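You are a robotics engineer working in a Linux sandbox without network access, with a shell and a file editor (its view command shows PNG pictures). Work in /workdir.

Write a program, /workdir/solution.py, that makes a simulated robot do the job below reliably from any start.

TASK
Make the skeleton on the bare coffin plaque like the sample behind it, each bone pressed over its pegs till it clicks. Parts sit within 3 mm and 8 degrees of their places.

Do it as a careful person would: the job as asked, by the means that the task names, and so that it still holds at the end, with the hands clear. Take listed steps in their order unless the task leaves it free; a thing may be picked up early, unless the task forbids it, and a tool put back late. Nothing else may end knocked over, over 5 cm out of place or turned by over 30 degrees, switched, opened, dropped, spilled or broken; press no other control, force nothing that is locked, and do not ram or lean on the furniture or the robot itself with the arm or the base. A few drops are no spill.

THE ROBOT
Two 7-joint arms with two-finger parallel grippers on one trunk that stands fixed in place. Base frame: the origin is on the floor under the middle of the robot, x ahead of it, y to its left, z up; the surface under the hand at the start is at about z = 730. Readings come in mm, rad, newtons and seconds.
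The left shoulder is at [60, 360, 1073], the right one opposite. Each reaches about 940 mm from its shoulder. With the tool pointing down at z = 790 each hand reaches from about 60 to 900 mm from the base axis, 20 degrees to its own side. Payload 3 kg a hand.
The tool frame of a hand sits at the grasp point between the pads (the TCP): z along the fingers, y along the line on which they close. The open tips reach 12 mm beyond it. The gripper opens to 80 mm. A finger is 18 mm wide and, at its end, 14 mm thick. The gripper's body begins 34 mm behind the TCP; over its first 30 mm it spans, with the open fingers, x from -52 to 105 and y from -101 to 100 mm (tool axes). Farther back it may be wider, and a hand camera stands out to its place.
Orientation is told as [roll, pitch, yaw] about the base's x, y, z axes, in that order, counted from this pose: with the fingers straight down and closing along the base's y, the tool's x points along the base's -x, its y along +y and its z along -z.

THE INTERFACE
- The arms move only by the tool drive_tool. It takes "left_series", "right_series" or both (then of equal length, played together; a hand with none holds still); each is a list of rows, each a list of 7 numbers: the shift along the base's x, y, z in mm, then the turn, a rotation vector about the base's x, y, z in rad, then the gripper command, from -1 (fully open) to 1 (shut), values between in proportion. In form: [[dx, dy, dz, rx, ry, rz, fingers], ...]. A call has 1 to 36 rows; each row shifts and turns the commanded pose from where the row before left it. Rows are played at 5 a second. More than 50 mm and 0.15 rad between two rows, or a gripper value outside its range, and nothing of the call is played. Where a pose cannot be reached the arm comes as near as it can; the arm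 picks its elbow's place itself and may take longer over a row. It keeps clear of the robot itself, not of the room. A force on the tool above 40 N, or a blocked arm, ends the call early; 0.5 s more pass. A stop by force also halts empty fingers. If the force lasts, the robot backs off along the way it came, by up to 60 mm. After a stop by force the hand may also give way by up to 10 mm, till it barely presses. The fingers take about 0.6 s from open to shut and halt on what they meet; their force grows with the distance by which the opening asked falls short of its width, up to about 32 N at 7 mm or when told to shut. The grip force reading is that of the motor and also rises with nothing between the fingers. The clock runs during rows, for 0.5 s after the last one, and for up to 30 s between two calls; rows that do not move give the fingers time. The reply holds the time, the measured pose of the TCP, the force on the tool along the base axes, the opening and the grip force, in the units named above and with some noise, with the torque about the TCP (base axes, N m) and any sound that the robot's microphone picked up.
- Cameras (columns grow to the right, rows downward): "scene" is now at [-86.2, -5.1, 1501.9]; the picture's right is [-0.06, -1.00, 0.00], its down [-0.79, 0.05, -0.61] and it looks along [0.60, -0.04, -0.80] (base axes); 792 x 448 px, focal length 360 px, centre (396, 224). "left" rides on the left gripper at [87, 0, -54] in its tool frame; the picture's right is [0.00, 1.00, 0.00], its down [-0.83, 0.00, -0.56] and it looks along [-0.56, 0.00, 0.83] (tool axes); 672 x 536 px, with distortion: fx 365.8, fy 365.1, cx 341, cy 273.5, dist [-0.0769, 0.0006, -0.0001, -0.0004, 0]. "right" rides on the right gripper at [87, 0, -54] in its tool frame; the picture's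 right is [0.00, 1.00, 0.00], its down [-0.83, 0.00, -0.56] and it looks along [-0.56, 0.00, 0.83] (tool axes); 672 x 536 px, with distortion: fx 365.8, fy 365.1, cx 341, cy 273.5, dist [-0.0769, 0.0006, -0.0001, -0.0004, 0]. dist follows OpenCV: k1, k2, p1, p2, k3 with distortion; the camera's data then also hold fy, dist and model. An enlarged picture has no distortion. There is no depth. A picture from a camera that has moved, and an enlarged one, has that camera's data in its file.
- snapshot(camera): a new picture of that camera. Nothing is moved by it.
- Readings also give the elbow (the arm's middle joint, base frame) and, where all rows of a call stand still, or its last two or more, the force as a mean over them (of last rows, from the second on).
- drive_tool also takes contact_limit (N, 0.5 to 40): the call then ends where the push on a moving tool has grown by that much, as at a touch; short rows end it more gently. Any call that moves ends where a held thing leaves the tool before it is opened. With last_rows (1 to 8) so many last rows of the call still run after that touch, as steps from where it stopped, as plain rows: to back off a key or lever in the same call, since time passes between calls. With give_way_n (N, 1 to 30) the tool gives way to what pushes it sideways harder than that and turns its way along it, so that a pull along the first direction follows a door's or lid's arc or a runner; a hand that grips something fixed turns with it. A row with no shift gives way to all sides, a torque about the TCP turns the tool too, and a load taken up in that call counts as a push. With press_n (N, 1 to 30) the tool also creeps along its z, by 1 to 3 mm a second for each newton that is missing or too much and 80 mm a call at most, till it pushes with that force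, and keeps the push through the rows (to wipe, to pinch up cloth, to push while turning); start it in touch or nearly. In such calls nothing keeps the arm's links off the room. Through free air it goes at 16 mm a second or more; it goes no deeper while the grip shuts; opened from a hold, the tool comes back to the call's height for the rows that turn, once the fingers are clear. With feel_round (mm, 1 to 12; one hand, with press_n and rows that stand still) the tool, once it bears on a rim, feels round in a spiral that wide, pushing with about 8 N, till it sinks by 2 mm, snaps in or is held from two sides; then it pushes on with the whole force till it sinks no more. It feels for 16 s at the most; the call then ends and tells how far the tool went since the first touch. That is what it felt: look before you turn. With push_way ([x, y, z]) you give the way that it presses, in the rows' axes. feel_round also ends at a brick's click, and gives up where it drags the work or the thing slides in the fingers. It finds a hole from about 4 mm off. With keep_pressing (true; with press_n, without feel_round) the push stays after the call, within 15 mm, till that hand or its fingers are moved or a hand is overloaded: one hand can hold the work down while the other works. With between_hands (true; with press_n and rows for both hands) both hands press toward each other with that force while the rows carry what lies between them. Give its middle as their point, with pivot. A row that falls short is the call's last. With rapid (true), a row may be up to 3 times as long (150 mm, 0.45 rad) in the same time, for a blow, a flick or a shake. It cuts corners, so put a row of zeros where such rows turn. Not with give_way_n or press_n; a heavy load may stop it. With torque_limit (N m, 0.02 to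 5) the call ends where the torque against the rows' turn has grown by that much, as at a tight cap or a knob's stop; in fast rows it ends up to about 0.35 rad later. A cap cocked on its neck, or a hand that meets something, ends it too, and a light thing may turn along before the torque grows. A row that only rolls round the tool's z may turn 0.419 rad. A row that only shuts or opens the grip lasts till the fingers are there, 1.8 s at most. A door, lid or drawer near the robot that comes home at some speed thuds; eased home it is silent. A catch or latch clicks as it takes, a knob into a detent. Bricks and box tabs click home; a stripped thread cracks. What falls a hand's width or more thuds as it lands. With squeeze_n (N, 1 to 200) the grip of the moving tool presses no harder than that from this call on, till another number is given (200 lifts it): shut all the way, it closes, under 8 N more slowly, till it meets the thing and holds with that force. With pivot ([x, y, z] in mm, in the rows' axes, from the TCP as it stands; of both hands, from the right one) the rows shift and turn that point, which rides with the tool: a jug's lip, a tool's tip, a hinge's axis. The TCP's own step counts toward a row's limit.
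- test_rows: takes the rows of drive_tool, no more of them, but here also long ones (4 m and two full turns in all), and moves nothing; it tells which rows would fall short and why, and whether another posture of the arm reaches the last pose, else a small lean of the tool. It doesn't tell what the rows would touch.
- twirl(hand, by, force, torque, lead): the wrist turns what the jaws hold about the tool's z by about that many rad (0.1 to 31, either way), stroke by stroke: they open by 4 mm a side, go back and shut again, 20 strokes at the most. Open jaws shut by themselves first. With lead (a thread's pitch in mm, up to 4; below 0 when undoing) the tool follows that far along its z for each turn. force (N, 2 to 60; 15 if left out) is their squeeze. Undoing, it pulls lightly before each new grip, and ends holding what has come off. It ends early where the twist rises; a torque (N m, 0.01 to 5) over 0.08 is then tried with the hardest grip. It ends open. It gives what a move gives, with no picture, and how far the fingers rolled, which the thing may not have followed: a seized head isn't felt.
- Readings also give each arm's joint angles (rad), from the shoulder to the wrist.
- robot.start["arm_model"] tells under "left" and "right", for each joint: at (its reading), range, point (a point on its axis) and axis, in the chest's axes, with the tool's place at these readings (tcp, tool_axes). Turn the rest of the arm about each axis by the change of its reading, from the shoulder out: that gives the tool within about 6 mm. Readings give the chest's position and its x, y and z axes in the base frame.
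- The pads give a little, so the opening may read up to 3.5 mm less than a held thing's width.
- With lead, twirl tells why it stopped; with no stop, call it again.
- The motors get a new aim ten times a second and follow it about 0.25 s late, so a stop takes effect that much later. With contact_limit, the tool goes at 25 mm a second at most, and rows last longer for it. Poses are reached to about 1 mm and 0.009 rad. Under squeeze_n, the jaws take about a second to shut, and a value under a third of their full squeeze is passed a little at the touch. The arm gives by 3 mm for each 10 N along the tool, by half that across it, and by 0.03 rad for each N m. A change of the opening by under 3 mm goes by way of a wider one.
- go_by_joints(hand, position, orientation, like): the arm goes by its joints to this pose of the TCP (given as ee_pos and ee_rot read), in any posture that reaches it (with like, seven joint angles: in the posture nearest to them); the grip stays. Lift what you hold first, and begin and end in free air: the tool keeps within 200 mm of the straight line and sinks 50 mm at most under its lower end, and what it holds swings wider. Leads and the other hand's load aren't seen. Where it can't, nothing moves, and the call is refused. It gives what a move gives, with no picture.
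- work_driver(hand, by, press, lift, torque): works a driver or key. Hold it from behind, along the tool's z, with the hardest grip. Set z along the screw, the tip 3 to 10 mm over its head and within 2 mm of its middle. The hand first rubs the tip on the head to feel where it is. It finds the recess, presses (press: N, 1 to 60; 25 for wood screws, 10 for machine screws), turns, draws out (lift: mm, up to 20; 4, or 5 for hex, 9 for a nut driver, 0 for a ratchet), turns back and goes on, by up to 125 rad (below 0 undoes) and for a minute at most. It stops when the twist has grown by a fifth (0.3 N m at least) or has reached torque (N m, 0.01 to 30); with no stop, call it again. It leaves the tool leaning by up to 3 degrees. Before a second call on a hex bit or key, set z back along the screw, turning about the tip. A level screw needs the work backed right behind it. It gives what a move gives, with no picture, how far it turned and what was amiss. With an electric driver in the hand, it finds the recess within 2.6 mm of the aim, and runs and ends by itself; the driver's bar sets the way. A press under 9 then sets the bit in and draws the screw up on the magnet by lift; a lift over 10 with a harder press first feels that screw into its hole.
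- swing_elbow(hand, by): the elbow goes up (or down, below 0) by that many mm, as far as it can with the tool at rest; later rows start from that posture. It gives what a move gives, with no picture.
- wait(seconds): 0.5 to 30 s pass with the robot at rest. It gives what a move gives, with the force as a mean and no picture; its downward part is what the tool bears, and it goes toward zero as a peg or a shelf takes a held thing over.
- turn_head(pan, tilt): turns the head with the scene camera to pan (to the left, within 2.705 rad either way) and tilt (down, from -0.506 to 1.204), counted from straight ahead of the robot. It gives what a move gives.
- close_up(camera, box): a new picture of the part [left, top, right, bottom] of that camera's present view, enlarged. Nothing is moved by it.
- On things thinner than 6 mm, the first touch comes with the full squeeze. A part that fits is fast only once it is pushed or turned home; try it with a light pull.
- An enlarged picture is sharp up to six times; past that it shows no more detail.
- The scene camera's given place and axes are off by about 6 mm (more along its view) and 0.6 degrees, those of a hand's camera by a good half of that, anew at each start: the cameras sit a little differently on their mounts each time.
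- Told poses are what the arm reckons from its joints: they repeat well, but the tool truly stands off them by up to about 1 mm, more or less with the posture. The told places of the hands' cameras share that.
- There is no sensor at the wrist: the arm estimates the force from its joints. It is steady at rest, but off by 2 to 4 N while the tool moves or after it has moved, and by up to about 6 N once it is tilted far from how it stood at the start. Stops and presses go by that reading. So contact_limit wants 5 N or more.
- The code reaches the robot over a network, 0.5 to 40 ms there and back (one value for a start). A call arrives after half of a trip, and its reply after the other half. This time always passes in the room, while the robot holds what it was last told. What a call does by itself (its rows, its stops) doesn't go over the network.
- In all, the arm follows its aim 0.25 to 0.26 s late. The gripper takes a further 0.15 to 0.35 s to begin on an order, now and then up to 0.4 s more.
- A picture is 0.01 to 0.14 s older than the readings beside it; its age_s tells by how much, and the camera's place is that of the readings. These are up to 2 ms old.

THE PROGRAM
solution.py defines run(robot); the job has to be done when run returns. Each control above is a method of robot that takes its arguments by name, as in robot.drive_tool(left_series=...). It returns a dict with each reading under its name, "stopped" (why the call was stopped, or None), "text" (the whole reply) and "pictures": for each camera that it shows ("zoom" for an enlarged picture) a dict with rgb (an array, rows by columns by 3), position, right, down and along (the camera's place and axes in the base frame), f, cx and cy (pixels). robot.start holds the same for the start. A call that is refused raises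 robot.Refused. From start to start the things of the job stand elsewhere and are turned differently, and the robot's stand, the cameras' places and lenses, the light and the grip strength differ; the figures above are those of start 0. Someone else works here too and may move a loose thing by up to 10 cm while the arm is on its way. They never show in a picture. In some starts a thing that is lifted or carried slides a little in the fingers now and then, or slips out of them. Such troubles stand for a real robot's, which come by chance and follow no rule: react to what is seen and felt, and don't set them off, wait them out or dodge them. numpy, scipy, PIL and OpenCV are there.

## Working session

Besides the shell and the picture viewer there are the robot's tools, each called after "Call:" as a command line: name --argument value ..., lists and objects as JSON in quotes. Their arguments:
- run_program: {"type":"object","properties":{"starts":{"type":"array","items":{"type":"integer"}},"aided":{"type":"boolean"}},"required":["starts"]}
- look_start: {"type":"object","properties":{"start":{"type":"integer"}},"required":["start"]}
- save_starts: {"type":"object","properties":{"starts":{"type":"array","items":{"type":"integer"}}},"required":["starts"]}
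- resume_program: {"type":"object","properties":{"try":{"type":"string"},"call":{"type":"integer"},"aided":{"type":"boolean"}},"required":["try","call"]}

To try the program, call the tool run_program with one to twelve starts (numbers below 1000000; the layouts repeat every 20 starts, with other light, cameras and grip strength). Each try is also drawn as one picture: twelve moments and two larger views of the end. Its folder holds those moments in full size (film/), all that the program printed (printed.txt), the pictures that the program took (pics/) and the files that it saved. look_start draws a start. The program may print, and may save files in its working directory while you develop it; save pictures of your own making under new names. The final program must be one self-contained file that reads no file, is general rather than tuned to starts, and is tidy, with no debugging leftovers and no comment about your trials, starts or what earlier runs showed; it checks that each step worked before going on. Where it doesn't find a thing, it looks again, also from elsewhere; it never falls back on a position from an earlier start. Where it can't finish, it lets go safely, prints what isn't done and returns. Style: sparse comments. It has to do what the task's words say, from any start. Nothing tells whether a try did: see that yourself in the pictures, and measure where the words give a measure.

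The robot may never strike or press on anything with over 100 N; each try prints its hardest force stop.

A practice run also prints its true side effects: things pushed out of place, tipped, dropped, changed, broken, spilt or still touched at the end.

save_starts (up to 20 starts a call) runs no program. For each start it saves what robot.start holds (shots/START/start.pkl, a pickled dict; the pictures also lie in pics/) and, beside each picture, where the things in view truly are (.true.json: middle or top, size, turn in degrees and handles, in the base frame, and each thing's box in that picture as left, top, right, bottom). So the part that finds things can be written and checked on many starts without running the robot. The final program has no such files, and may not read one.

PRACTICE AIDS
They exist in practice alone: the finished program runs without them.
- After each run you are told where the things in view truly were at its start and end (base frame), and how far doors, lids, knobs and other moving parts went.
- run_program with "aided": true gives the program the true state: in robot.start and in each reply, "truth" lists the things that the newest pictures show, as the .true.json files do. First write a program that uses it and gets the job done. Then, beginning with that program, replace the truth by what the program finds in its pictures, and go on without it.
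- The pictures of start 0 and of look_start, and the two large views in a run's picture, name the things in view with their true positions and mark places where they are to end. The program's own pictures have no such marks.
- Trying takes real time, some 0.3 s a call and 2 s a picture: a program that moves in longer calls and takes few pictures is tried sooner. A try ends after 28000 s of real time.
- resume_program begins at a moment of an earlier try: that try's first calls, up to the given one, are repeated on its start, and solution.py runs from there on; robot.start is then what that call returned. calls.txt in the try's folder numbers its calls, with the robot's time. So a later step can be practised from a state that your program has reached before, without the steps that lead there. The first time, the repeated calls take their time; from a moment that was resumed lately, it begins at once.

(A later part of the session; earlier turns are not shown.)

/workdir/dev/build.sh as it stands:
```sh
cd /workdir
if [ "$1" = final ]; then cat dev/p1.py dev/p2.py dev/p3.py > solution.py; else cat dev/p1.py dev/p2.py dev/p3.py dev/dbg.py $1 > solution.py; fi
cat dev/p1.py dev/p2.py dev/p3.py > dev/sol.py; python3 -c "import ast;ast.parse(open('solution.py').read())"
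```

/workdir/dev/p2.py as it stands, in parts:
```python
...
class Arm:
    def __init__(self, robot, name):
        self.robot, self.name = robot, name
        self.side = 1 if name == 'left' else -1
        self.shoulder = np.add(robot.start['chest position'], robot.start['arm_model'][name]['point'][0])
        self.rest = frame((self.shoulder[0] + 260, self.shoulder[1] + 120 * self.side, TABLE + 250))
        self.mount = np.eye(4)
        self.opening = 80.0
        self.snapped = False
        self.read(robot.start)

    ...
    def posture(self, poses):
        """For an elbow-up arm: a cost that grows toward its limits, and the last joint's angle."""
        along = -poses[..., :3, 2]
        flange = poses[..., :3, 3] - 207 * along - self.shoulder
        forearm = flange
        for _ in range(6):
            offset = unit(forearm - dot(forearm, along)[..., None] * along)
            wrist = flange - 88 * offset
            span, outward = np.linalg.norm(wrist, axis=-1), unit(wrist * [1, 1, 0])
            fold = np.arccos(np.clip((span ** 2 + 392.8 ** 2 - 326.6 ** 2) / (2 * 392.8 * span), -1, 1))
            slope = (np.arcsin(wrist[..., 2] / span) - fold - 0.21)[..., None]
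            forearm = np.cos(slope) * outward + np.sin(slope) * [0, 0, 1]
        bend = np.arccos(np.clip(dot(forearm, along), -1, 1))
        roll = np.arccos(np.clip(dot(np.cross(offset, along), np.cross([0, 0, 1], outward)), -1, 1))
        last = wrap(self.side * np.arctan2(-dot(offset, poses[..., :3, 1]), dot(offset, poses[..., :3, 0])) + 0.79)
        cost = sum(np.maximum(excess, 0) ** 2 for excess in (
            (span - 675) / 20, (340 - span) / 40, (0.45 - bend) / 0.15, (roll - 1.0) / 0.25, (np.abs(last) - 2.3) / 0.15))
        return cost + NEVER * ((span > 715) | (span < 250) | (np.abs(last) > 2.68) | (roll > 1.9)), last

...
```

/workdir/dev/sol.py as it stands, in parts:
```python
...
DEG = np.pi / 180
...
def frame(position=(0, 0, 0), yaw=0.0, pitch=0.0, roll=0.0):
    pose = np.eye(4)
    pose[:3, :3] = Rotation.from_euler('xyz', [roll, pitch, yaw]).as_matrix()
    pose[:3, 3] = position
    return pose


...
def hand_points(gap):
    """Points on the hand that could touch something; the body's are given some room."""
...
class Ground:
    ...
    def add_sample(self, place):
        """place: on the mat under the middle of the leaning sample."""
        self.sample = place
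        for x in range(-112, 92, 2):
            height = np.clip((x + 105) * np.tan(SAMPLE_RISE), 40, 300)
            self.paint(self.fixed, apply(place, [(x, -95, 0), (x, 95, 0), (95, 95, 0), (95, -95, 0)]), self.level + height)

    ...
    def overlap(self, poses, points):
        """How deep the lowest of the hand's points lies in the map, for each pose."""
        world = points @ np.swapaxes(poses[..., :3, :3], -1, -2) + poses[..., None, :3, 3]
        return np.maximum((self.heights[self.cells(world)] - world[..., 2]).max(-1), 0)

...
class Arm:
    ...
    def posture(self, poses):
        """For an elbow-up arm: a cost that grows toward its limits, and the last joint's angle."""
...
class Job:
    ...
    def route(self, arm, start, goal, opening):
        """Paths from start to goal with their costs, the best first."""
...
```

```bash
cd /workdir; head -c 29000 dev/p3.py
```

```text
# ---------------------------------------------------------------- the job

class GiveUp(Exception):
    pass


class Bone:
    def __init__(self, kind, pose):
        self.kind, self.pose = kind, pose


# hold: the hand in the bone's frame. goal: the bone's pose on the mat, or its turn on the seat.
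Plan = namedtuple('Plan', 'cost key arm hold width opening goal to_seat')


class Job:
    def __init__(self, robot):
        self.arms = [Arm(robot, 'left'), Arm(robot, 'right')]
        self.ground = Ground()
        self.plaque = None
        self.bones, self.filled, self.unclicked = [], [], []
        self.held = None

    # ---- getting about

    def route(self, arm, start, goal, opening):
        """Paths from start to goal with their costs, the best first."""
        points = hand_points(opening)
        if self.held:
            points = np.vstack([points, apply(self.held.pose, self.held.kind.rim[::5])])
        stride = 30 if self.held else 40
        top = max(start[2, 3], goal[2, 3])
        middle = (start[:3, 3] + goal[:3, 3]) / 2
        inward = unit((arm.rest[:3, 3] - middle) * [1, 0.3, 0])
        ways = []
        for lift, back in product((0, 50, 130), (0, 80, 180)):
            via = [shifted(p, *(inward * back + [0, 0, (top + lift - p[2, 3]) * (lift > 0)])) for p in (start, goal)]
            raised = [shifted(p, z=v[2, 3] - p[2, 3]) for p, v in zip((start, goal), via)]
            stops = [start, raised[0], *via, raised[1], goal]
            for extra_turns in (0, 1, -1):
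                path = []
                for i, (a, b) in enumerate(zip(stops, stops[1:])):
                    if i == 2 or not np.allclose(a, b):
                        path += interpolate(a, b, stride, extra_turns * (i == 2))
                cost, last = arm.posture(np.array([start] + path))
                if np.abs(np.diff(last)).max() < 2:
                    depth = self.ground.overlap(np.array(path), points).max()
                    ways.append((cost[1:].max() + 10 * depth + 0.1 * len(path) + 0.03 * lift * bool(self.held), path))
        return sorted(ways, key=lambda way: way[0])

    def travel(self, arm, goal):
        for other in self.arms:
            if other is not arm and apart(other.pose, other.rest) > 30:
                self.park(other)
        self.ground.furnish(self.plaque, self.filled, self.bones)
        for cost, path in self.route(arm, arm.pose, goal, arm.gap if self.held else arm.opening)[:6]:
            if cost < NEVER and arm.can_follow(path):
                return arm.follow(path) and np.linalg.norm(arm.pose[:3, 3] - goal[:3, 3]) < 8
        return False

    def park(self, arm):
        self.ground.furnish(self.plaque, self.filled, self.bones)
        ways = self.route(arm, arm.pose, arm.rest, arm.opening)
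        path = next((path for _, path in ways[:6] if arm.can_follow(path)), None)
        if path is None or not arm.follow(path):
            arm.rise(max(arm.rest[2, 3] - arm.pose[2, 3], 10))
            arm.read(arm.robot.go_by_joints(hand=arm.name, position=arm.rest[:3, 3].tolist(), orientation=[0, 0, 0]))

    def look(self, arm, target, distance, turn=0.0, leans=(30, 20, 10, 0, -10), zoom=1.0):
        """A picture of target from as near to above as the arm can get, or None."""
        self.ground.furnish(self.plaque, self.filled, self.bones)
        bearing = arm.bearing(target)
        options = list(product(range(len(leans)), range(0, 301, 25)))
        poses = np.array([shifted(viewpoint(target, distance, bearing + turn * DEG * arm.side, leans[i] * DEG),
                                  -back * np.cos(bearing), -back * np.sin(bearing)) for i, back in options])
        costs = arm.posture(poses)[0] + 10 * self.ground.overlap(poses, hand_points(80)) + np.dot(options, [0.6, 0.02])
        arm.opening = 80
        if any(self.travel(arm, poses[i]) for i in np.argsort(costs)[:3]):
            return arm.picture(zoom)
        return None

    def nearer_arm(self, point):
        return min(self.arms, key=lambda arm: np.linalg.norm(arm.shoulder[:2] - point[:2]))

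    # ---- finding things

    def find_plaque(self):
        for arm in self.arms:
            arm.move(arm.rest, 40)
        for arm, (x, y, turn, lean) in product(self.arms, [(400, 80, 0, 0), (450, 200, 0, -15), (350, 0, 0, 20)]):
            arm.move(frame((x, y * arm.side, TABLE + 290), turn, lean * DEG), 40)
            fit = self.search_plaque(arm.picture(), frame((650, 0, self.ground.level + PLATE)), 400)
            if fit:
                self.plaque = frame(fit.pose[:3, 3] * [1, 1, 0] + [0, 0, self.ground.level + PLATE], heading(fit.pose))
                return arm
            arm.move(arm.rest, 40)
        raise GiveUp('the plaque was not found')

    def search_plaque(self, picture, near, half, spread=(10, 10, 5, 0.5, 0.5, 4)):
        match, pose = match_border(picture, near, (half, half), np.arange(-180, 180, 4) * DEG)
        fit = Fit([picture], Plaque(self.filled), pose, spread, 8)
        return fit if match > 0.15 and fit.score > 0.3 else None

    def find_sample(self, arm):
        middle = apply(self.plaque, [300, 0, 143])
        for distance, turn in ((440, 0), (500, 15), (500, -15)):
            arm.move(viewpoint(middle, distance, turn * DEG, -30 * DEG), 40)
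            picture = arm.picture(1.3)
            match, pose = max((match_border(picture, frame(middle + [x, 0, 0], pitch=-SAMPLE_RISE), (6, 150), [0])
                               for x in range(-120, 121, 8)), key=lambda found: found[0])
            if match > 0.15:
                self.ground.add_sample(frame((*pose[:2, 3], self.ground.level)))
                return
        raise GiveUp('the sample was not found')

    def calibrate(self, arm):
        """Finds how the camera sits on its mount from views of the plaque at several turns of the hand."""
        marks = np.vstack([CORNERS] + [apply(seat.pose, at_height(seat.kind.holes, PEG)) for seat in SEATS])
        for _ in range(3):
            views = []
            for turn, lean, distance in ((0, 5, 230), (60, 28, 260), (0, 33, 270), (-80, 28, 260), (-160, 20, 260)):
                picture = self.look(arm, apply(self.plaque, [-30, 0, 0]), distance, turn, (lean,), 1.15)
                fit = picture and self.search_plaque(picture, self.plaque, 130, (10, 10, 10, 1, 1, 4))
                if fit:
                    seen = marks[picture.shows(apply(fit.pose, marks))]
                    views.append((picture.told, seen, apply(inverse(picture.camera) @ fit.pose, seen)))
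                    self.plaque = frame((*fit.pose[:2, 3], self.plaque[2, 3]), heading(fit.pose))

            def misses(x):
                parts = []
                for told, seen, local in views:
                    model = apply(inverse(told @ twist(x[:6])) @ frame(x[6:9], x[9]), seen)
                    parts.append((model * local[:, 2:] / model[:, 2:] - local).ravel() / np.sqrt(len(seen)))
                return np.concatenate(parts)

            def residuals(x):
                return np.r_[misses(x) / 0.25, x[:3] / 5, x[3:6] / 0.006, np.arctan((x[8] - self.plaque[2, 3]) / 3) * 3]

            if len(views) >= 4:
                x = least_squares(residuals, np.r_[untwist(arm.mount), self.plaque[:3, 3], heading(self.plaque)]).x
                if np.linalg.norm(misses(x)) / np.sqrt(len(views)) < 1.2:
                    arm.mount, self.plaque = twist(x[:6]), frame(x[6:9], x[9])
                    self.ground.level = x[8] - PLATE
                    return
        raise GiveUp(f'the {arm.name} camera could not be calibrated')

    def settled(self, pose):
        """A bone's pose, laid flat on the mat, the table or the plaque where it was seen so."""
        for level in self.ground.level + np.array([0, -BOARD, PLATE]):
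            if abs(pose[2, 3] - level) < 3.5 and tilt(pose) < 6 * DEG:
                return frame((*pose[:2, 3], level), heading(pose))
        return pose

    def note_bones(self, picture, middle, half, level=None):
        """Enters the loose bones that the picture shows around middle."""
        for kind, fit in detect_bones(picture, KINDS, middle, half, level or self.ground.level):
            at_sample = np.abs(apply(inverse(self.ground.sample), fit.pose[:3, 3])[:2]).max() < 105
            if at_sample or any(apart(self.plaque @ seat.pose, fit.pose) < 12 for seat in self.filled):
                continue
            rough = self.ground.level - BOARD * (fit.pose[2, 3] < self.ground.level - 6.5)
            flat = frame((*fit.pose[:2, 3], rough), heading(fit.pose))
            on_plaque = np.abs(apply(inverse(self.plaque), fit.pose[:3, 3])[:2] / [175, 90]).max() < 1
            pose = fit.pose if on_plaque else Fit([picture], kind, flat, (8, 8, .1, .1, .1, 5), 5).pose
            same = [bone for bone in self.bones if apart(bone.pose, pose) < 20]
            if not same or fit.score > getattr(same[0], 'score', 0):
                self.bones = [bone for bone in self.bones if bone not in same] + [Bone(kind, pose)]
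                self.bones[-1].score = fit.score

    def scan(self, arm, target, distance, turn=0.0, zoom=1.2):
        picture = self.look(arm, target, distance, turn, zoom=zoom)
        if picture:
            self.note_bones(picture, target, distance * 0.8)
        return picture

    def survey(self, first):
        pictures = []
        for arm in sorted(self.arms, key=lambda arm: arm is not first):
            self.calibrate(arm)
            for x, y, distance, zoom in ((-80, 250, 290, 1.15), (120, 250, 290, 1.15), (20, 430, 370, 1.0)):
                pictures.append(self.scan(arm, apply(self.plaque, [x, y * arm.side, 0]), distance, zoom=zoom))
        self.ground.survey([picture for picture in pictures if picture], self.plaque, self.bones)

    def loose_bone(self, seat, last_seen):
        """A loose bone for the seat, from its own side if there are two; looks about if none is known."""
        needed = sum(other.kind is seat.kind and other not in self.filled for other in SEATS)
        spots = [(last_seen, 220, 0), (last_seen, 300, -60)] if last_seen is not None else []
        spots += [(apply(self.plaque, [x, y, 0]), 260, turn) for turn in (0, -50)
                  for y in (0, 220, -220, 400, -400) for x in (-110, 90)]
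        while True:
            known = [bone for bone in self.bones if bone.kind is seat.kind]
            if len(known) >= needed or (known and len(spots) < 20):
                return min(known, key=lambda bone: apart(bone.pose, self.plaque @ seat.pose @ frame((0, 5 * seat.pose[1, 3], 0))))
            if not spots:
                return None
            target, distance, turn = spots.pop(0)
            self.scan(self.nearer_arm(target), target, distance, turn)

    def track_plaque(self, picture, covered=None):
        fit = Fit([picture], Plaque(self.filled, covered), self.plaque, (2, 2, 0.7, 0.25, 0.25, 1), 3.5)
        if fit.score < 0.4:
            return False
        self.plaque = fit.pose
        return True

    def refind_plaque(self, arm):
        for distance, turn in ((280, 0), (350, -50), (350, 40)):
            picture = self.look(arm, self.plaque[:3, 3], distance, turn)
            fit = picture and self.search_plaque(picture, self.flat_plaque(), 200, (10, 10, 0.7, 0.25, 0.25, 4))
            if fit:
                self.plaque = fit.pose
                return
        raise GiveUp('the plaque was lost from sight')

    def flat_plaque(self):
        return frame((*self.plaque[:2, 3], self.ground.level + PLATE), heading(self.plaque))

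    # ---- planning

    def effort(self, arm, poses, opening):
        return (np.maximum(arm.posture(poses)[0], arm.posture(shifted(poses, z=HOVER))[0])
                + 10 * self.ground.overlap(poses, hand_points(opening)))

    def pickups(self, bone, grips, leans, banned):
        """Ways to take the bone from where it lies, as plans without a goal."""
        for arm, grip, flip, (lean, dislike), room in product(self.arms, grips, (0, 1), leans.items(), (18, 8)):
            key, opening = (arm.name, grip, flip, lean), min(grip[2] + room, 80)
            hold = hold_pose(grip, flip, lean * DEG)
            cost = self.effort(arm, bone.pose @ hold, opening) + dislike + 2 * (room < 10) + 0.03 * abs(grip[1])
            yield Plan(cost + 15 * banned.count(key), key, arm, hold, grip[2], opening, None, False)

    def plans(self, bone, seat, banned, detours):
        """The bone goes straight to its seat, or by way of a free spot from which it can be taken well."""
        self.ground.furnish(self.plaque, self.filled, [other for other in self.bones if other is not bone])
        direct, placings = [], []
        for plan in self.pickups(bone, bone.kind.seat_grips, {30: 0, 22: 1.5, 15: 3.5, 37: 2}, banned):
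            for turn in [np.eye(4), frame(yaw=np.pi)][:1 + bone.kind.reversible]:
                cost = self.effort(plan.arm, self.flat_plaque() @ seat.pose @ turn @ plan.hold, plan.width + 6)
                direct.append(plan._replace(cost=plan.cost + cost + 30 * (tilt(bone.pose) > 0.05), goal=turn, to_seat=True))
                placings.append((cost + abs(plan.key[3] - 30) / 5 + 15 * banned.count(plan.key), plan))
        direct.sort(key=lambda plan: plan.cost)
        if direct[0].cost < 5:
            return direct
        spots = np.array([frame((x, y, self.ground.level), turn * DEG)
                          for x, y in self.ground.free_spots() for turn in range(0, 360, 30)]).reshape(-1, 4, 4)
        onward = np.full(len(spots), NEVER)
        for cost, plan in sorted(placings, key=lambda item: item[0])[:12:2]:
            onward = np.minimum(onward, cost + self.effort(plan.arm, spots @ plan.hold, plan.width + 18))
        onward += 0.003 * np.linalg.norm(spots[:, :2, 3] - (self.plaque @ seat.pose)[:2, 3], axis=1)
        leans = {15: 0, 0: 0.5, 30: 0.5, -10: 2, 38: 2, 45: 4}
        fetches = []
        for plan in sorted(self.pickups(bone, bone.kind.grips, leans, banned), key=lambda plan: plan.cost)[:10]:
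            costs = onward + self.effort(plan.arm, spots @ plan.hold, plan.width + 12)
            costs += 0.004 * np.linalg.norm(spots[:, :2, 3] - bone.pose[:2, 3], axis=1)
            costs += 0.5 * np.arccos(np.clip(dot(spots[:, :3, 0], bone.pose[:3, 0]), -1, 1))
            if len(costs):
                fetches.append(plan._replace(cost=plan.cost + costs.min() + 5 + 4 * detours, goal=spots[costs.argmin()]))
        return sorted(direct + fetches, key=lambda plan: plan.cost)

    def landing(self, plan, seat):
        return self.plaque @ seat.pose @ plan.goal if plan.to_seat else plan.goal

    def carried(self, pose, bone_pose):
        return shifted(pose, z=max(self.ground.level + CARRY - bone_pose[2, 3], 18))

    def rehearse(self, plan, bone, seat):
        """Whether the arm, now over the bone, can follow the rest of the plan."""
        grasp, landing = bone.pose @ plan.hold, self.landing(plan, seat)
        release = landing @ plan.hold
        ways = self.route(plan.arm, self.carried(grasp, bone.pose), self.carried(release, landing), plan.width)
        return any(cost < NEVER and plan.arm.can_follow([grasp] + path + [release]) for cost, path in ways[:3])

    # ---- handling

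    def sight(self, arm, bone):
        """Measures the bone from close by; tells whether it still lies where it was known to."""
        picture, before = arm.picture(1.5), bone.pose
        found = [fit for _, fit in detect_bones(picture, [bone.kind], before[:2, 3], 110, before[2, 3])
                 if all(apart(other.pose, fit.pose) > 15 for other in self.bones if other is not bone)
                 and all(apart(self.plaque @ seat.pose, fit.pose) > 12 for seat in self.filled)]
        if not found:
            self.bones.remove(bone)
            return False
        pose = min(found, key=lambda fit: apart(fit.pose, before)).pose
        if bone.kind.reversible and pose[:2, 0] @ before[:2, 0] < 0:
            pose = pose @ frame(yaw=np.pi)
        pose = self.settled(Fit([picture], bone.kind, pose, (3, 3, 6, 6, 6, 3), 2).pose)
        bone.pose = Fit([picture], bone.kind, pose, (3, 3, .05, .05, .05, 3), 2.5).pose
        change = untwist(inverse(before) @ bone.pose)
        return np.linalg.norm(change[:3]) < 7 and np.linalg.norm(change[3:]) < 7 * DEG

    def view_held(self, arm, picture, spread):
        """Fits the held bone in the picture; tells whether it is seen between the fingers."""
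        kind, guess = self.held.kind, arm.pose @ self.held.pose
        fit = Fit([picture], kind, guess, spread, 2.5)
        if fit.score < 0.6:
            guesses = [arm.pose @ frame(pitch=pitch * DEG) @ self.held.pose @ frame((x, 0, z), yaw * DEG)
                       for x, z, pitch, yaw in [(0, 0, 0, 0), (4, 0, 0, 0), (-4, 0, 0, 0), (0, -4, 0, 0), (0, 0, 12, 0),
                                                (0, 0, -12, 0), (0, 0, 0, 10), (0, 0, 0, -10)]]
            fits = [Fit([picture], kind, guess, (4, 2, 3, 3, 10, 8), 3) for guess in guesses]
            fit = max([fit] + [other for other in fits if other.score > fit.score + 0.08], key=lambda fit: fit.score)
        if fit.score > 0.4:
            self.held.pose = inverse(arm.pose) @ fit.pose
        return fit.score > 0.4

    def pick(self, plan, bone):
        arm, grasp = plan.arm, bone.pose @ plan.hold
        self.bones.remove(bone)
        if not (arm.move(shifted(grasp, z=16), 15, 0) and arm.move(grasp, 4, contact_limit=9)):
            arm.rise(HOVER)
            self.bones.append(bone)
            return False
        arm.set_fingers(0)
        self.held = Bone(bone.kind, inverse(arm.pose) @ bone.pose)
        if not (-4 < arm.gap - plan.width < 5 and self.view_held(arm, arm.picture(1.3, 536), (2, 2, .2, .4, .4, 4))):
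            self.let_go(arm, plan.opening)
            return False
        self.grip_gap = arm.gap
        return arm.move(self.carried(arm.pose, bone.pose), 10) or self.abort(arm, plan)

    def holding(self, arm):
        return self.held is not None and arm.gap > self.grip_gap - 4

    def let_go(self, arm, opening):
        """Opens the fingers and draws back, with the bone entered where it was left."""
        self.bones.append(Bone(self.held.kind, self.settled(arm.pose @ self.held.pose)))
        self.held = None
        arm.set_fingers(opening)
        arm.rise(HOVER)

    def abort(self, arm, plan):
        """After a mishap on the way: puts the bone down on the mat, or notes that it is lost."""
        if self.holding(arm):
            self.ground.furnish(self.plaque, self.filled, self.bones)
            now = arm.pose @ self.held.pose
            spots = np.array([frame((x, y, self.ground.level), heading(now)) for x, y in self.ground.free_spots()])
            costs = self.effort(arm, spots @ inverse(self.held.pose), plan.width + 12)
            for i in np.argsort(costs + 0.02 * np.linalg.norm(spots[:, :2, 3] - now[:2, 3], axis=1))[:4]:
                if self.holding(arm) and self.put_down(arm, spots[i], plan.width):
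                    return False
            if self.holding(arm):
                arm.move(shifted(arm.pose, z=self.ground.level - (arm.pose @ self.held.pose)[2, 3]), 3, contact_limit=6)
                self.let_go(arm, plan.width + 8)
                return False
        self.last_seen = (arm.pose @ self.held.pose)[:3, 3] * [1, 1, 0] + [0, 0, self.ground.level]
        self.held = None
        arm.rise(HOVER)
        return False

    def put_down(self, arm, spot, width):
        if not self.travel(arm, self.carried(spot @ inverse(self.held.pose), spot)) or not self.holding(arm):
            return False
        self.view_held(arm, arm.picture(1.3, 536), (1, 1, 1, 1, 3, 2))
        release = spot @ inverse(self.held.pose)
        arm.move(shifted(release, z=12), 10, 0)
        arm.move(shifted(release, z=-0.5), 3, contact_limit=6)
        self.let_go(arm, width + 12)
        return True

    def aim(self, plan, seat):
        """The hand's pose that seats the held bone, from one picture of both; None if either isn't seen."""
        arm = plan.arm
        picture = arm.picture(1.15, 536)
        if self.holding(arm) and self.view_held(arm, picture, (1, 1, .4, .5, 1, 2)) and self.track_plaque(picture, seat):
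            return self.landing(plan, seat) @ inverse(self.held.pose)
        return None

    def press_on(self, plan, seat):
        """Brings the held bone over its pegs and presses it home; tells whether it is on them."""
        arm = plan.arm
        landing = self.landing(plan, seat)
        if not self.travel(arm, self.carried(landing @ inverse(self.held.pose), landing)):
            return self.abort(arm, plan)
        arm.snapped = False
        for attempt in range(4):
            goal = self.aim(plan, seat)
            if goal is not None:
                arm.move(shifted(goal, z=PEG + 4), 5)
                goal = self.aim(plan, seat)
            if goal is None:
                arm.rise(15)
                self.abort(arm, plan)
                self.refind_plaque(arm)
                return False
            arm.move(shifted(goal, z=PEG + 1.5), 2)
            unloaded = arm.force[2]
            arm.move(shifted(goal, z=PEG - 3), 1.5, 3)
            blocked = arm.force[2] - unloaded > 4.5 or arm.pose[2, 3] - goal[2, 3] > PEG - 1.2
            if blocked and attempt >= 2:
                arm.follow([arm.pose], 2, press_n=10, push_way=[0, 0, -1], feel_round=3)
                blocked = arm.pose[2, 3] - goal[2, 3] > PEG - 2
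            if not blocked:
                return self.push_home(arm, goal, seat, plan.width)
            arm.rise(14)
        return self.abort(arm, plan)

    def push_home(self, arm, goal, seat, width):
        depth = 0 if arm.snapped else arm.pose[2, 3] - goal[2, 3]
        arm.move(shifted(arm.pose, z=-depth - 2.5), 1.5, 2)
        for _ in range(3):
            if not arm.snapped and arm.force[2] < 22:
                arm.move(shifted(arm.pose, z=-1.5), 1, 2)
        clicked = arm.snapped
        arm.move(shifted(arm.pose, z=np.clip(arm.force[2] / 4, 0.1, 6)), 3, 0)
        self.let_go(arm, width + 6)
        bone = self.bones.pop()
        picture = arm.picture(1.3)
        self.track_plaque(picture, seat)
        if not clicked and not self.sits(picture, seat):
            self.bones.append(bone)
            return False
        self.filled.append(seat)
        if not clicked:
            self.unclicked.append(seat)
        return True

    def sits(self, picture, seat):
        place = self.plaque @ seat.pose
        fit = Fit([picture], seat.kind, place, (2, 2, 2, 1, 1, 3), 2.5)
        miss = untwist(inverse(place) @ fit.pose)
        return fit.score > 0.55 and np.hypot(*miss[:2]) < 2 and miss[2] < 3 and abs(miss[5]) < 4 * DEG

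    def fill(self, seat):
        banned, detours, self.last_seen = [], 0, None
        for _ in range(16):
            bone = self.loose_bone(seat, self.last_seen)
            if bone is None:
                return
            plan = self.plans(bone, seat, banned, detours)[0]
            arm, self.last_seen = plan.arm, bone.pose[:3, 3]
            if plan.cost >= NEVER:
                return
            arm.opening = plan.opening
            if not self.travel(arm, shifted(bone.pose @ plan.hold, z=HOVER)):
                banned.append(plan.key)
            elif not self.sight(arm, bone):
                continue
            elif not self.rehearse(plan, bone, seat) or not self.pick(plan, bone):
                banned.append(plan.key)
            elif plan.to_seat:
                if self.press_on(plan, seat):
                    return
            elif self.put_down(arm, plan.goal, plan.width):
                detours += 1
            else:
                self.abort(arm, plan)

    def inspect(self):
        """Looks the finished skeleton over, and strikes out the seats whose bones aren't in place."""
        good = set()
        for x, turn in ((-80, 0), (70, 0), (-80, -50), (70, -50)):
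            target = apply(self.plaque, [x, 0, 0])
            picture = self.look(self.nearer_arm(target), target, 220, turn, zoom=1.25)
            if picture and self.track_plaque(picture):
                good |= {seat for seat in self.filled if self.sits(picture, seat)}
            if good >= set(self.filled):
                break
        self.filled = [seat for seat in self.filled if seat in good]

    def work(self):
        first = self.find_plaque()
        self.find_sample(first)
        self.survey(first)
        for _ in range(2):
            for seat in SEATS:
                if seat not in self.filled:
                    self.fill(seat)
            self.inspect()
            if len(self.filled) == len(SEATS):
                return


def run(robot):
    job = Job(robot)
    try:
        job.work()
    except GiveUp as reason:
        print('Stopped:', reason)
    for arm in job.arms:
        if job.plaque is not None and apart(arm.pose, arm.rest) > 30:
            job.park(arm)
    missing = [seat.name for seat in SEATS if seat not in job.filled or seat in job.unclicked]
    print('Not done: ' + ', '.join(missing) if missing else 'All bones clicked home and were seen in place.')
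```

```bash
cd /workdir; tail -c +29001 dev/p3.py
```

```text
(no output)
```

```bash
cd /workdir/dev; cat > t2.py <<'E'
import pickle,numpy as np
from sol import *
np.set_printoptions(precision=2,suppress=True,linewidth=200)
class R: pass
r=R(); r.start=pickle.load(open('../shots/0/start.pkl','rb'))
j=Job(r)
for a in j.arms:
    print(a.shoulder,a.posture(a.rest),a.posture(a.pose))
a=j.arms[1]
g=frame((470,-81,885),34*DEG,4.85*DEG,-1.49*DEG)
print(a.posture(g))
j.plaque=frame((525,-64,746)); j.ground.add_sample(frame((820,-64,738)))
for c,p in j.route(a,a.rest,g,80)[:3]:
    print(c,len(p)); print(a.posture(np.array(p))[0]); print(j.ground.overlap(np.array(p),hand_points(80)))
E
python3 t2.py
```

```text
[  59.9  360.  1072.9] (np.float64(1007.7239539658527), np.float64(0.35759222442946204)) (np.float64(0.0), np.float64(1.1911407970885897))
[  59.9 -360.  1072.9] (np.float64(1007.7239539658527), np.float64(0.35759222442946204)) (np.float64(0.0), np.float64(0.7434145014862166))
(np.float64(0.0), np.float64(0.8296185971727312))
1007.5462453966544 21
[1005.45    3.31    1.56    0.41    0.37    0.24    0.08    0.      0.      0.      0.      0.      0.      0.      0.      0.      0.      0.      0.      0.      0.  ]
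[0. 0. 0. 0. 0. 0. 0. 0. 0. 0. 0. 0. 0. 0. 0. 0. 0. 0. 0. 0. 0.]
1007.6696402520979 17
[1005.97    4.26    4.13    3.6     2.75    1.76    0.82    0.16    0.      0.      0.      0.      0.      0.      0.      0.      0.  ]
[0. 0. 0. 0. 0. 0. 0. 0. 0. 0. 0. 0. 0. 0. 0. 0. 0.]
1007.9462453966544 25
[1005.45    3.31    1.56    0.41    0.77    1.06    1.33    1.43    1.31    1.01    0.61    0.22    0.01    0.      0.      0.      0.      0.      0.      0.      0.      0.      0.      0.
    0.  ]
[0. 0. 0. 0. 0. 0. 0. 0. 0. 0. 0. 0. 0. 0. 0. 0. 0. 0. 0. 0. 0. 0. 0. 0. 0.]
```

```bash
cd /workdir; python3 - <<'E'
import json,glob
f=sorted(glob.glob('shots/0/pics/*scene*.true.json'))[0]
t=json.load(open(f))
for x in (t if isinstance(t,list) else t.get('things',t)): print(str(x)[:230])
E
sed -i 's/self.shoulder\[0\] + 260, self.shoulder\[1\] + 120 \* self.side, TABLE + 250/self.shoulder[0] + 350, self.shoulder[1] + 120 * self.side, TABLE + 260/; s/(span < 250)/(span < 200)/' dev/p2.py; sh dev/build.sh
```

```text
{'name': 'coffin plaque', 'centre': [525.0, -65.0, 747.0], 'size': [164.0, 324.0, 16.0], 'yaw': -90.0, 'tilt': 0, 'foot_top_z': [739.0, 755.0], 'box': [369, 172, 428, 271]}
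{'name': 'skull', 'centre': [347.0, -212.0, 744.0], 'size': [42.0, 47.0, 11.0], 'yaw': -159.0, 'tilt': 0, 'foot_top_z': [739.0, 750.0], 'box': [456, 262, 477, 280]}
{'name': 'rib cage', 'centre': [625.0, 246.0, 744.0], 'size': [56.0, 54.0, 11.0], 'yaw': -131.0, 'tilt': 0, 'foot_top_z': [739.0, 750.0], 'box': [277, 184, 299, 201]}
{'name': 'hip bone', 'centre': [555.0, -400.0, 744.0], 'size': [52.0, 28.0, 11.0], 'yaw': -80.0, 'tilt': 0, 'foot_top_z': [739.0, 750.0], 'box': [511, 197, 530, 208]}
{'name': 'upper arm bone', 'centre': [466.0, 83.0, 744.0], 'size': [19.0, 43.0, 11.0], 'yaw': 122.0, 'tilt': 0, 'foot_top_z': [739.0, 750.0], 'box': [338, 229, 351, 244]}
{'name': 'upper arm bone', 'centre': [635.0, -230.0, 744.0], 'size': [19.0, 43.0, 11.0], 'yaw': -120.0, 'tilt': 0, 'foot_top_z': [739.0, 750.0], 'box': [450, 178, 460, 191]}
{'name': 'forearm bone', 'centre': [561.0, 102.0, 744.0], 'size': [22.0, 65.0, 11.0], 'yaw': -100.0, 'tilt': 0, 'foot_top_z': [739.0, 750.0], 'box': [332, 198, 344, 219]}
{'name': 'forearm bone', 'centre': [512.0, -324.0, 744.0], 'size': [22.0, 65.0, 11.0], 'yaw': 170.0, 'tilt': 0, 'foot_top_z': [739.0, 750.0], 'box': [485, 211, 510, 221]}
{'name': 'thigh bone', 'centre': [525.0, 265.0, 744.0], 'size': [22.0, 64.0, 11.0], 'yaw': -82.0, 'tilt': 0, 'foot_top_z': [739.0, 750.0], 'box': [271, 211, 280, 232]}
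{'name': 'thigh bone', 'centre': [450.0, -225.0, 744.0], 'size': [22.0, 64.0, 11.0], 'yaw': -102.0, 'tilt': 0, 'foot_top_z': [739.0, 750.0], 'box': [460, 225, 469, 248]}
{'name': 'shin bone', 'centre': [533.0, 163.0, 744.0], 'size': [20.0, 52.0, 11.0], 'yaw': 0.0, 'tilt': 0, 'foot_top_z': [739.0, 750.0], 'box': [305, 213, 325, 222]}
{'name': 'shin bone', 'centre': [531.0, -214.0, 744.0], 'size': [20.0, 52.0, 11.0], 'yaw': 11.0, 'tilt': 0, 'foot_top_z': [739.0, 750.0], 'box': [445, 207, 465, 218]}
{'name': 'foot bone', 'centre': [437.0, 178.0, 744.0], 'size': [24.0, 31.0, 11.0], 'yaw': -60.0, 'tilt': 0, 'foot_top_z': [739.0, 750.0], 'box': [301, 241, 312, 255]}
{'name': 'foot bone', 'centre': [432.0, -314.0, 744.0], 'size': [24.0, 31.0, 11.0], 'yaw': -105.0, 'tilt': 0, 'foot_top_z': [739.0, 750.0], 'box': [495, 235, 506, 247]}
{'name': 'skeleton kit board', 'centre': [620.0, -65.0, 734.0], 'size': [760.0, 580.0, 9.0], 'yaw': -90.0, 'tilt': 0, 'foot_top_z': [730.0, 739.0], 'box': [243, 125, 563, 291]}
{'name': 'skeleton sample', 'centre': [815.0, -65.0, 884.0], 'size': [180.0, 195.0, 291.0], 'yaw': -90.0, 'tilt': 0, 'foot_top_z': [739.0, 1030.0], 'box': [364, 39, 426, 168]}
```

Call:
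run_program --starts '[0]' --aided true

```text
start 0: the program ran to its end; ended at 511 s after 427 calls; force stops 0; side effects: none; picture: runs/008_start0/film.png
truly, at the start (base frame, mm): coffin plaque middle [525.0, -65.0, 747.0], turned -90.0 degrees; skull middle [347.0, -212.0, 744.0], turned -159.0 degrees; rib cage middle [625.0, 246.0, 744.0], turned -131.0 degrees; hip bone middle [555.0, -400.0, 744.0], turned -80.0 degrees; upper arm bone middle [466.0, 83.0, 744.0], turned 122.0 degrees; upper arm bone middle [635.0, -230.0, 744.0], turned -120.0 degrees; forearm bone middle [561.0, 102.0, 744.0], turned -100.0 degrees; forearm bone middle [512.0, -324.0, 744.0], turned 170.0 degrees; thigh bone middle [525.0, 265.0, 744.0], turned -82.0 degrees; thigh bone middle [450.0, -225.0, 744.0], turned -102.0 degrees; shin bone middle [533.0, 163.0, 744.0], turned 0.0 degrees; shin bone middle [531.0, -214.0, 744.0], turned 11.0 degrees; foot bone middle [437.0, 178.0, 744.0], turned -60.0 degrees; foot bone middle [432.0, -314.0, 744.0], turned -105.0 degrees; skeleton kit board middle [620.0, -65.0, 734.0], turned -90.0 degrees; skeleton sample middle [815.0, -65.0, 884.0], turned -90.0 degrees
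truly, at the end (base frame, mm): coffin plaque middle [526.0, -65.0, 747.0], turned -90.0 degrees; skull middle [347.0, -212.0, 744.0], turned -159.0 degrees; rib cage middle [598.0, -64.0, 753.0], turned -90.0 degrees; hip bone middle [554.0, -65.0, 753.0], turned -90.0 degrees; upper arm bone middle [599.0, -8.0, 753.0], turned 90.0 degrees; upper arm bone middle [599.0, -120.0, 754.0], turned -90.0 degrees; forearm bone middle [541.0, -8.0, 753.0], turned -90.0 degrees; forearm bone middle [542.0, -120.0, 752.0], turned -90.0 degrees; thigh bone middle [504.0, -46.0, 753.0], turned -90.0 degrees; thigh bone middle [504.0, -84.0, 753.0], turned -90.0 degrees; shin bone middle [443.0, -46.0, 753.0], turned 90.0 degrees; shin bone middle [443.0, -84.0, 754.0], turned -90.0 degrees; foot bone middle [399.0, -46.0, 754.0], turned -91.0 degrees; foot bone middle [399.0, -84.0, 753.0], turned -89.0 degrees; ball of twine middle [452.0, 385.0, 766.0], turned -103.0 degrees; winding peg middle [615.0, 472.0, 761.0], turned -90.0 degrees
Not done: skull, right shin bone, right upper arm bone
```

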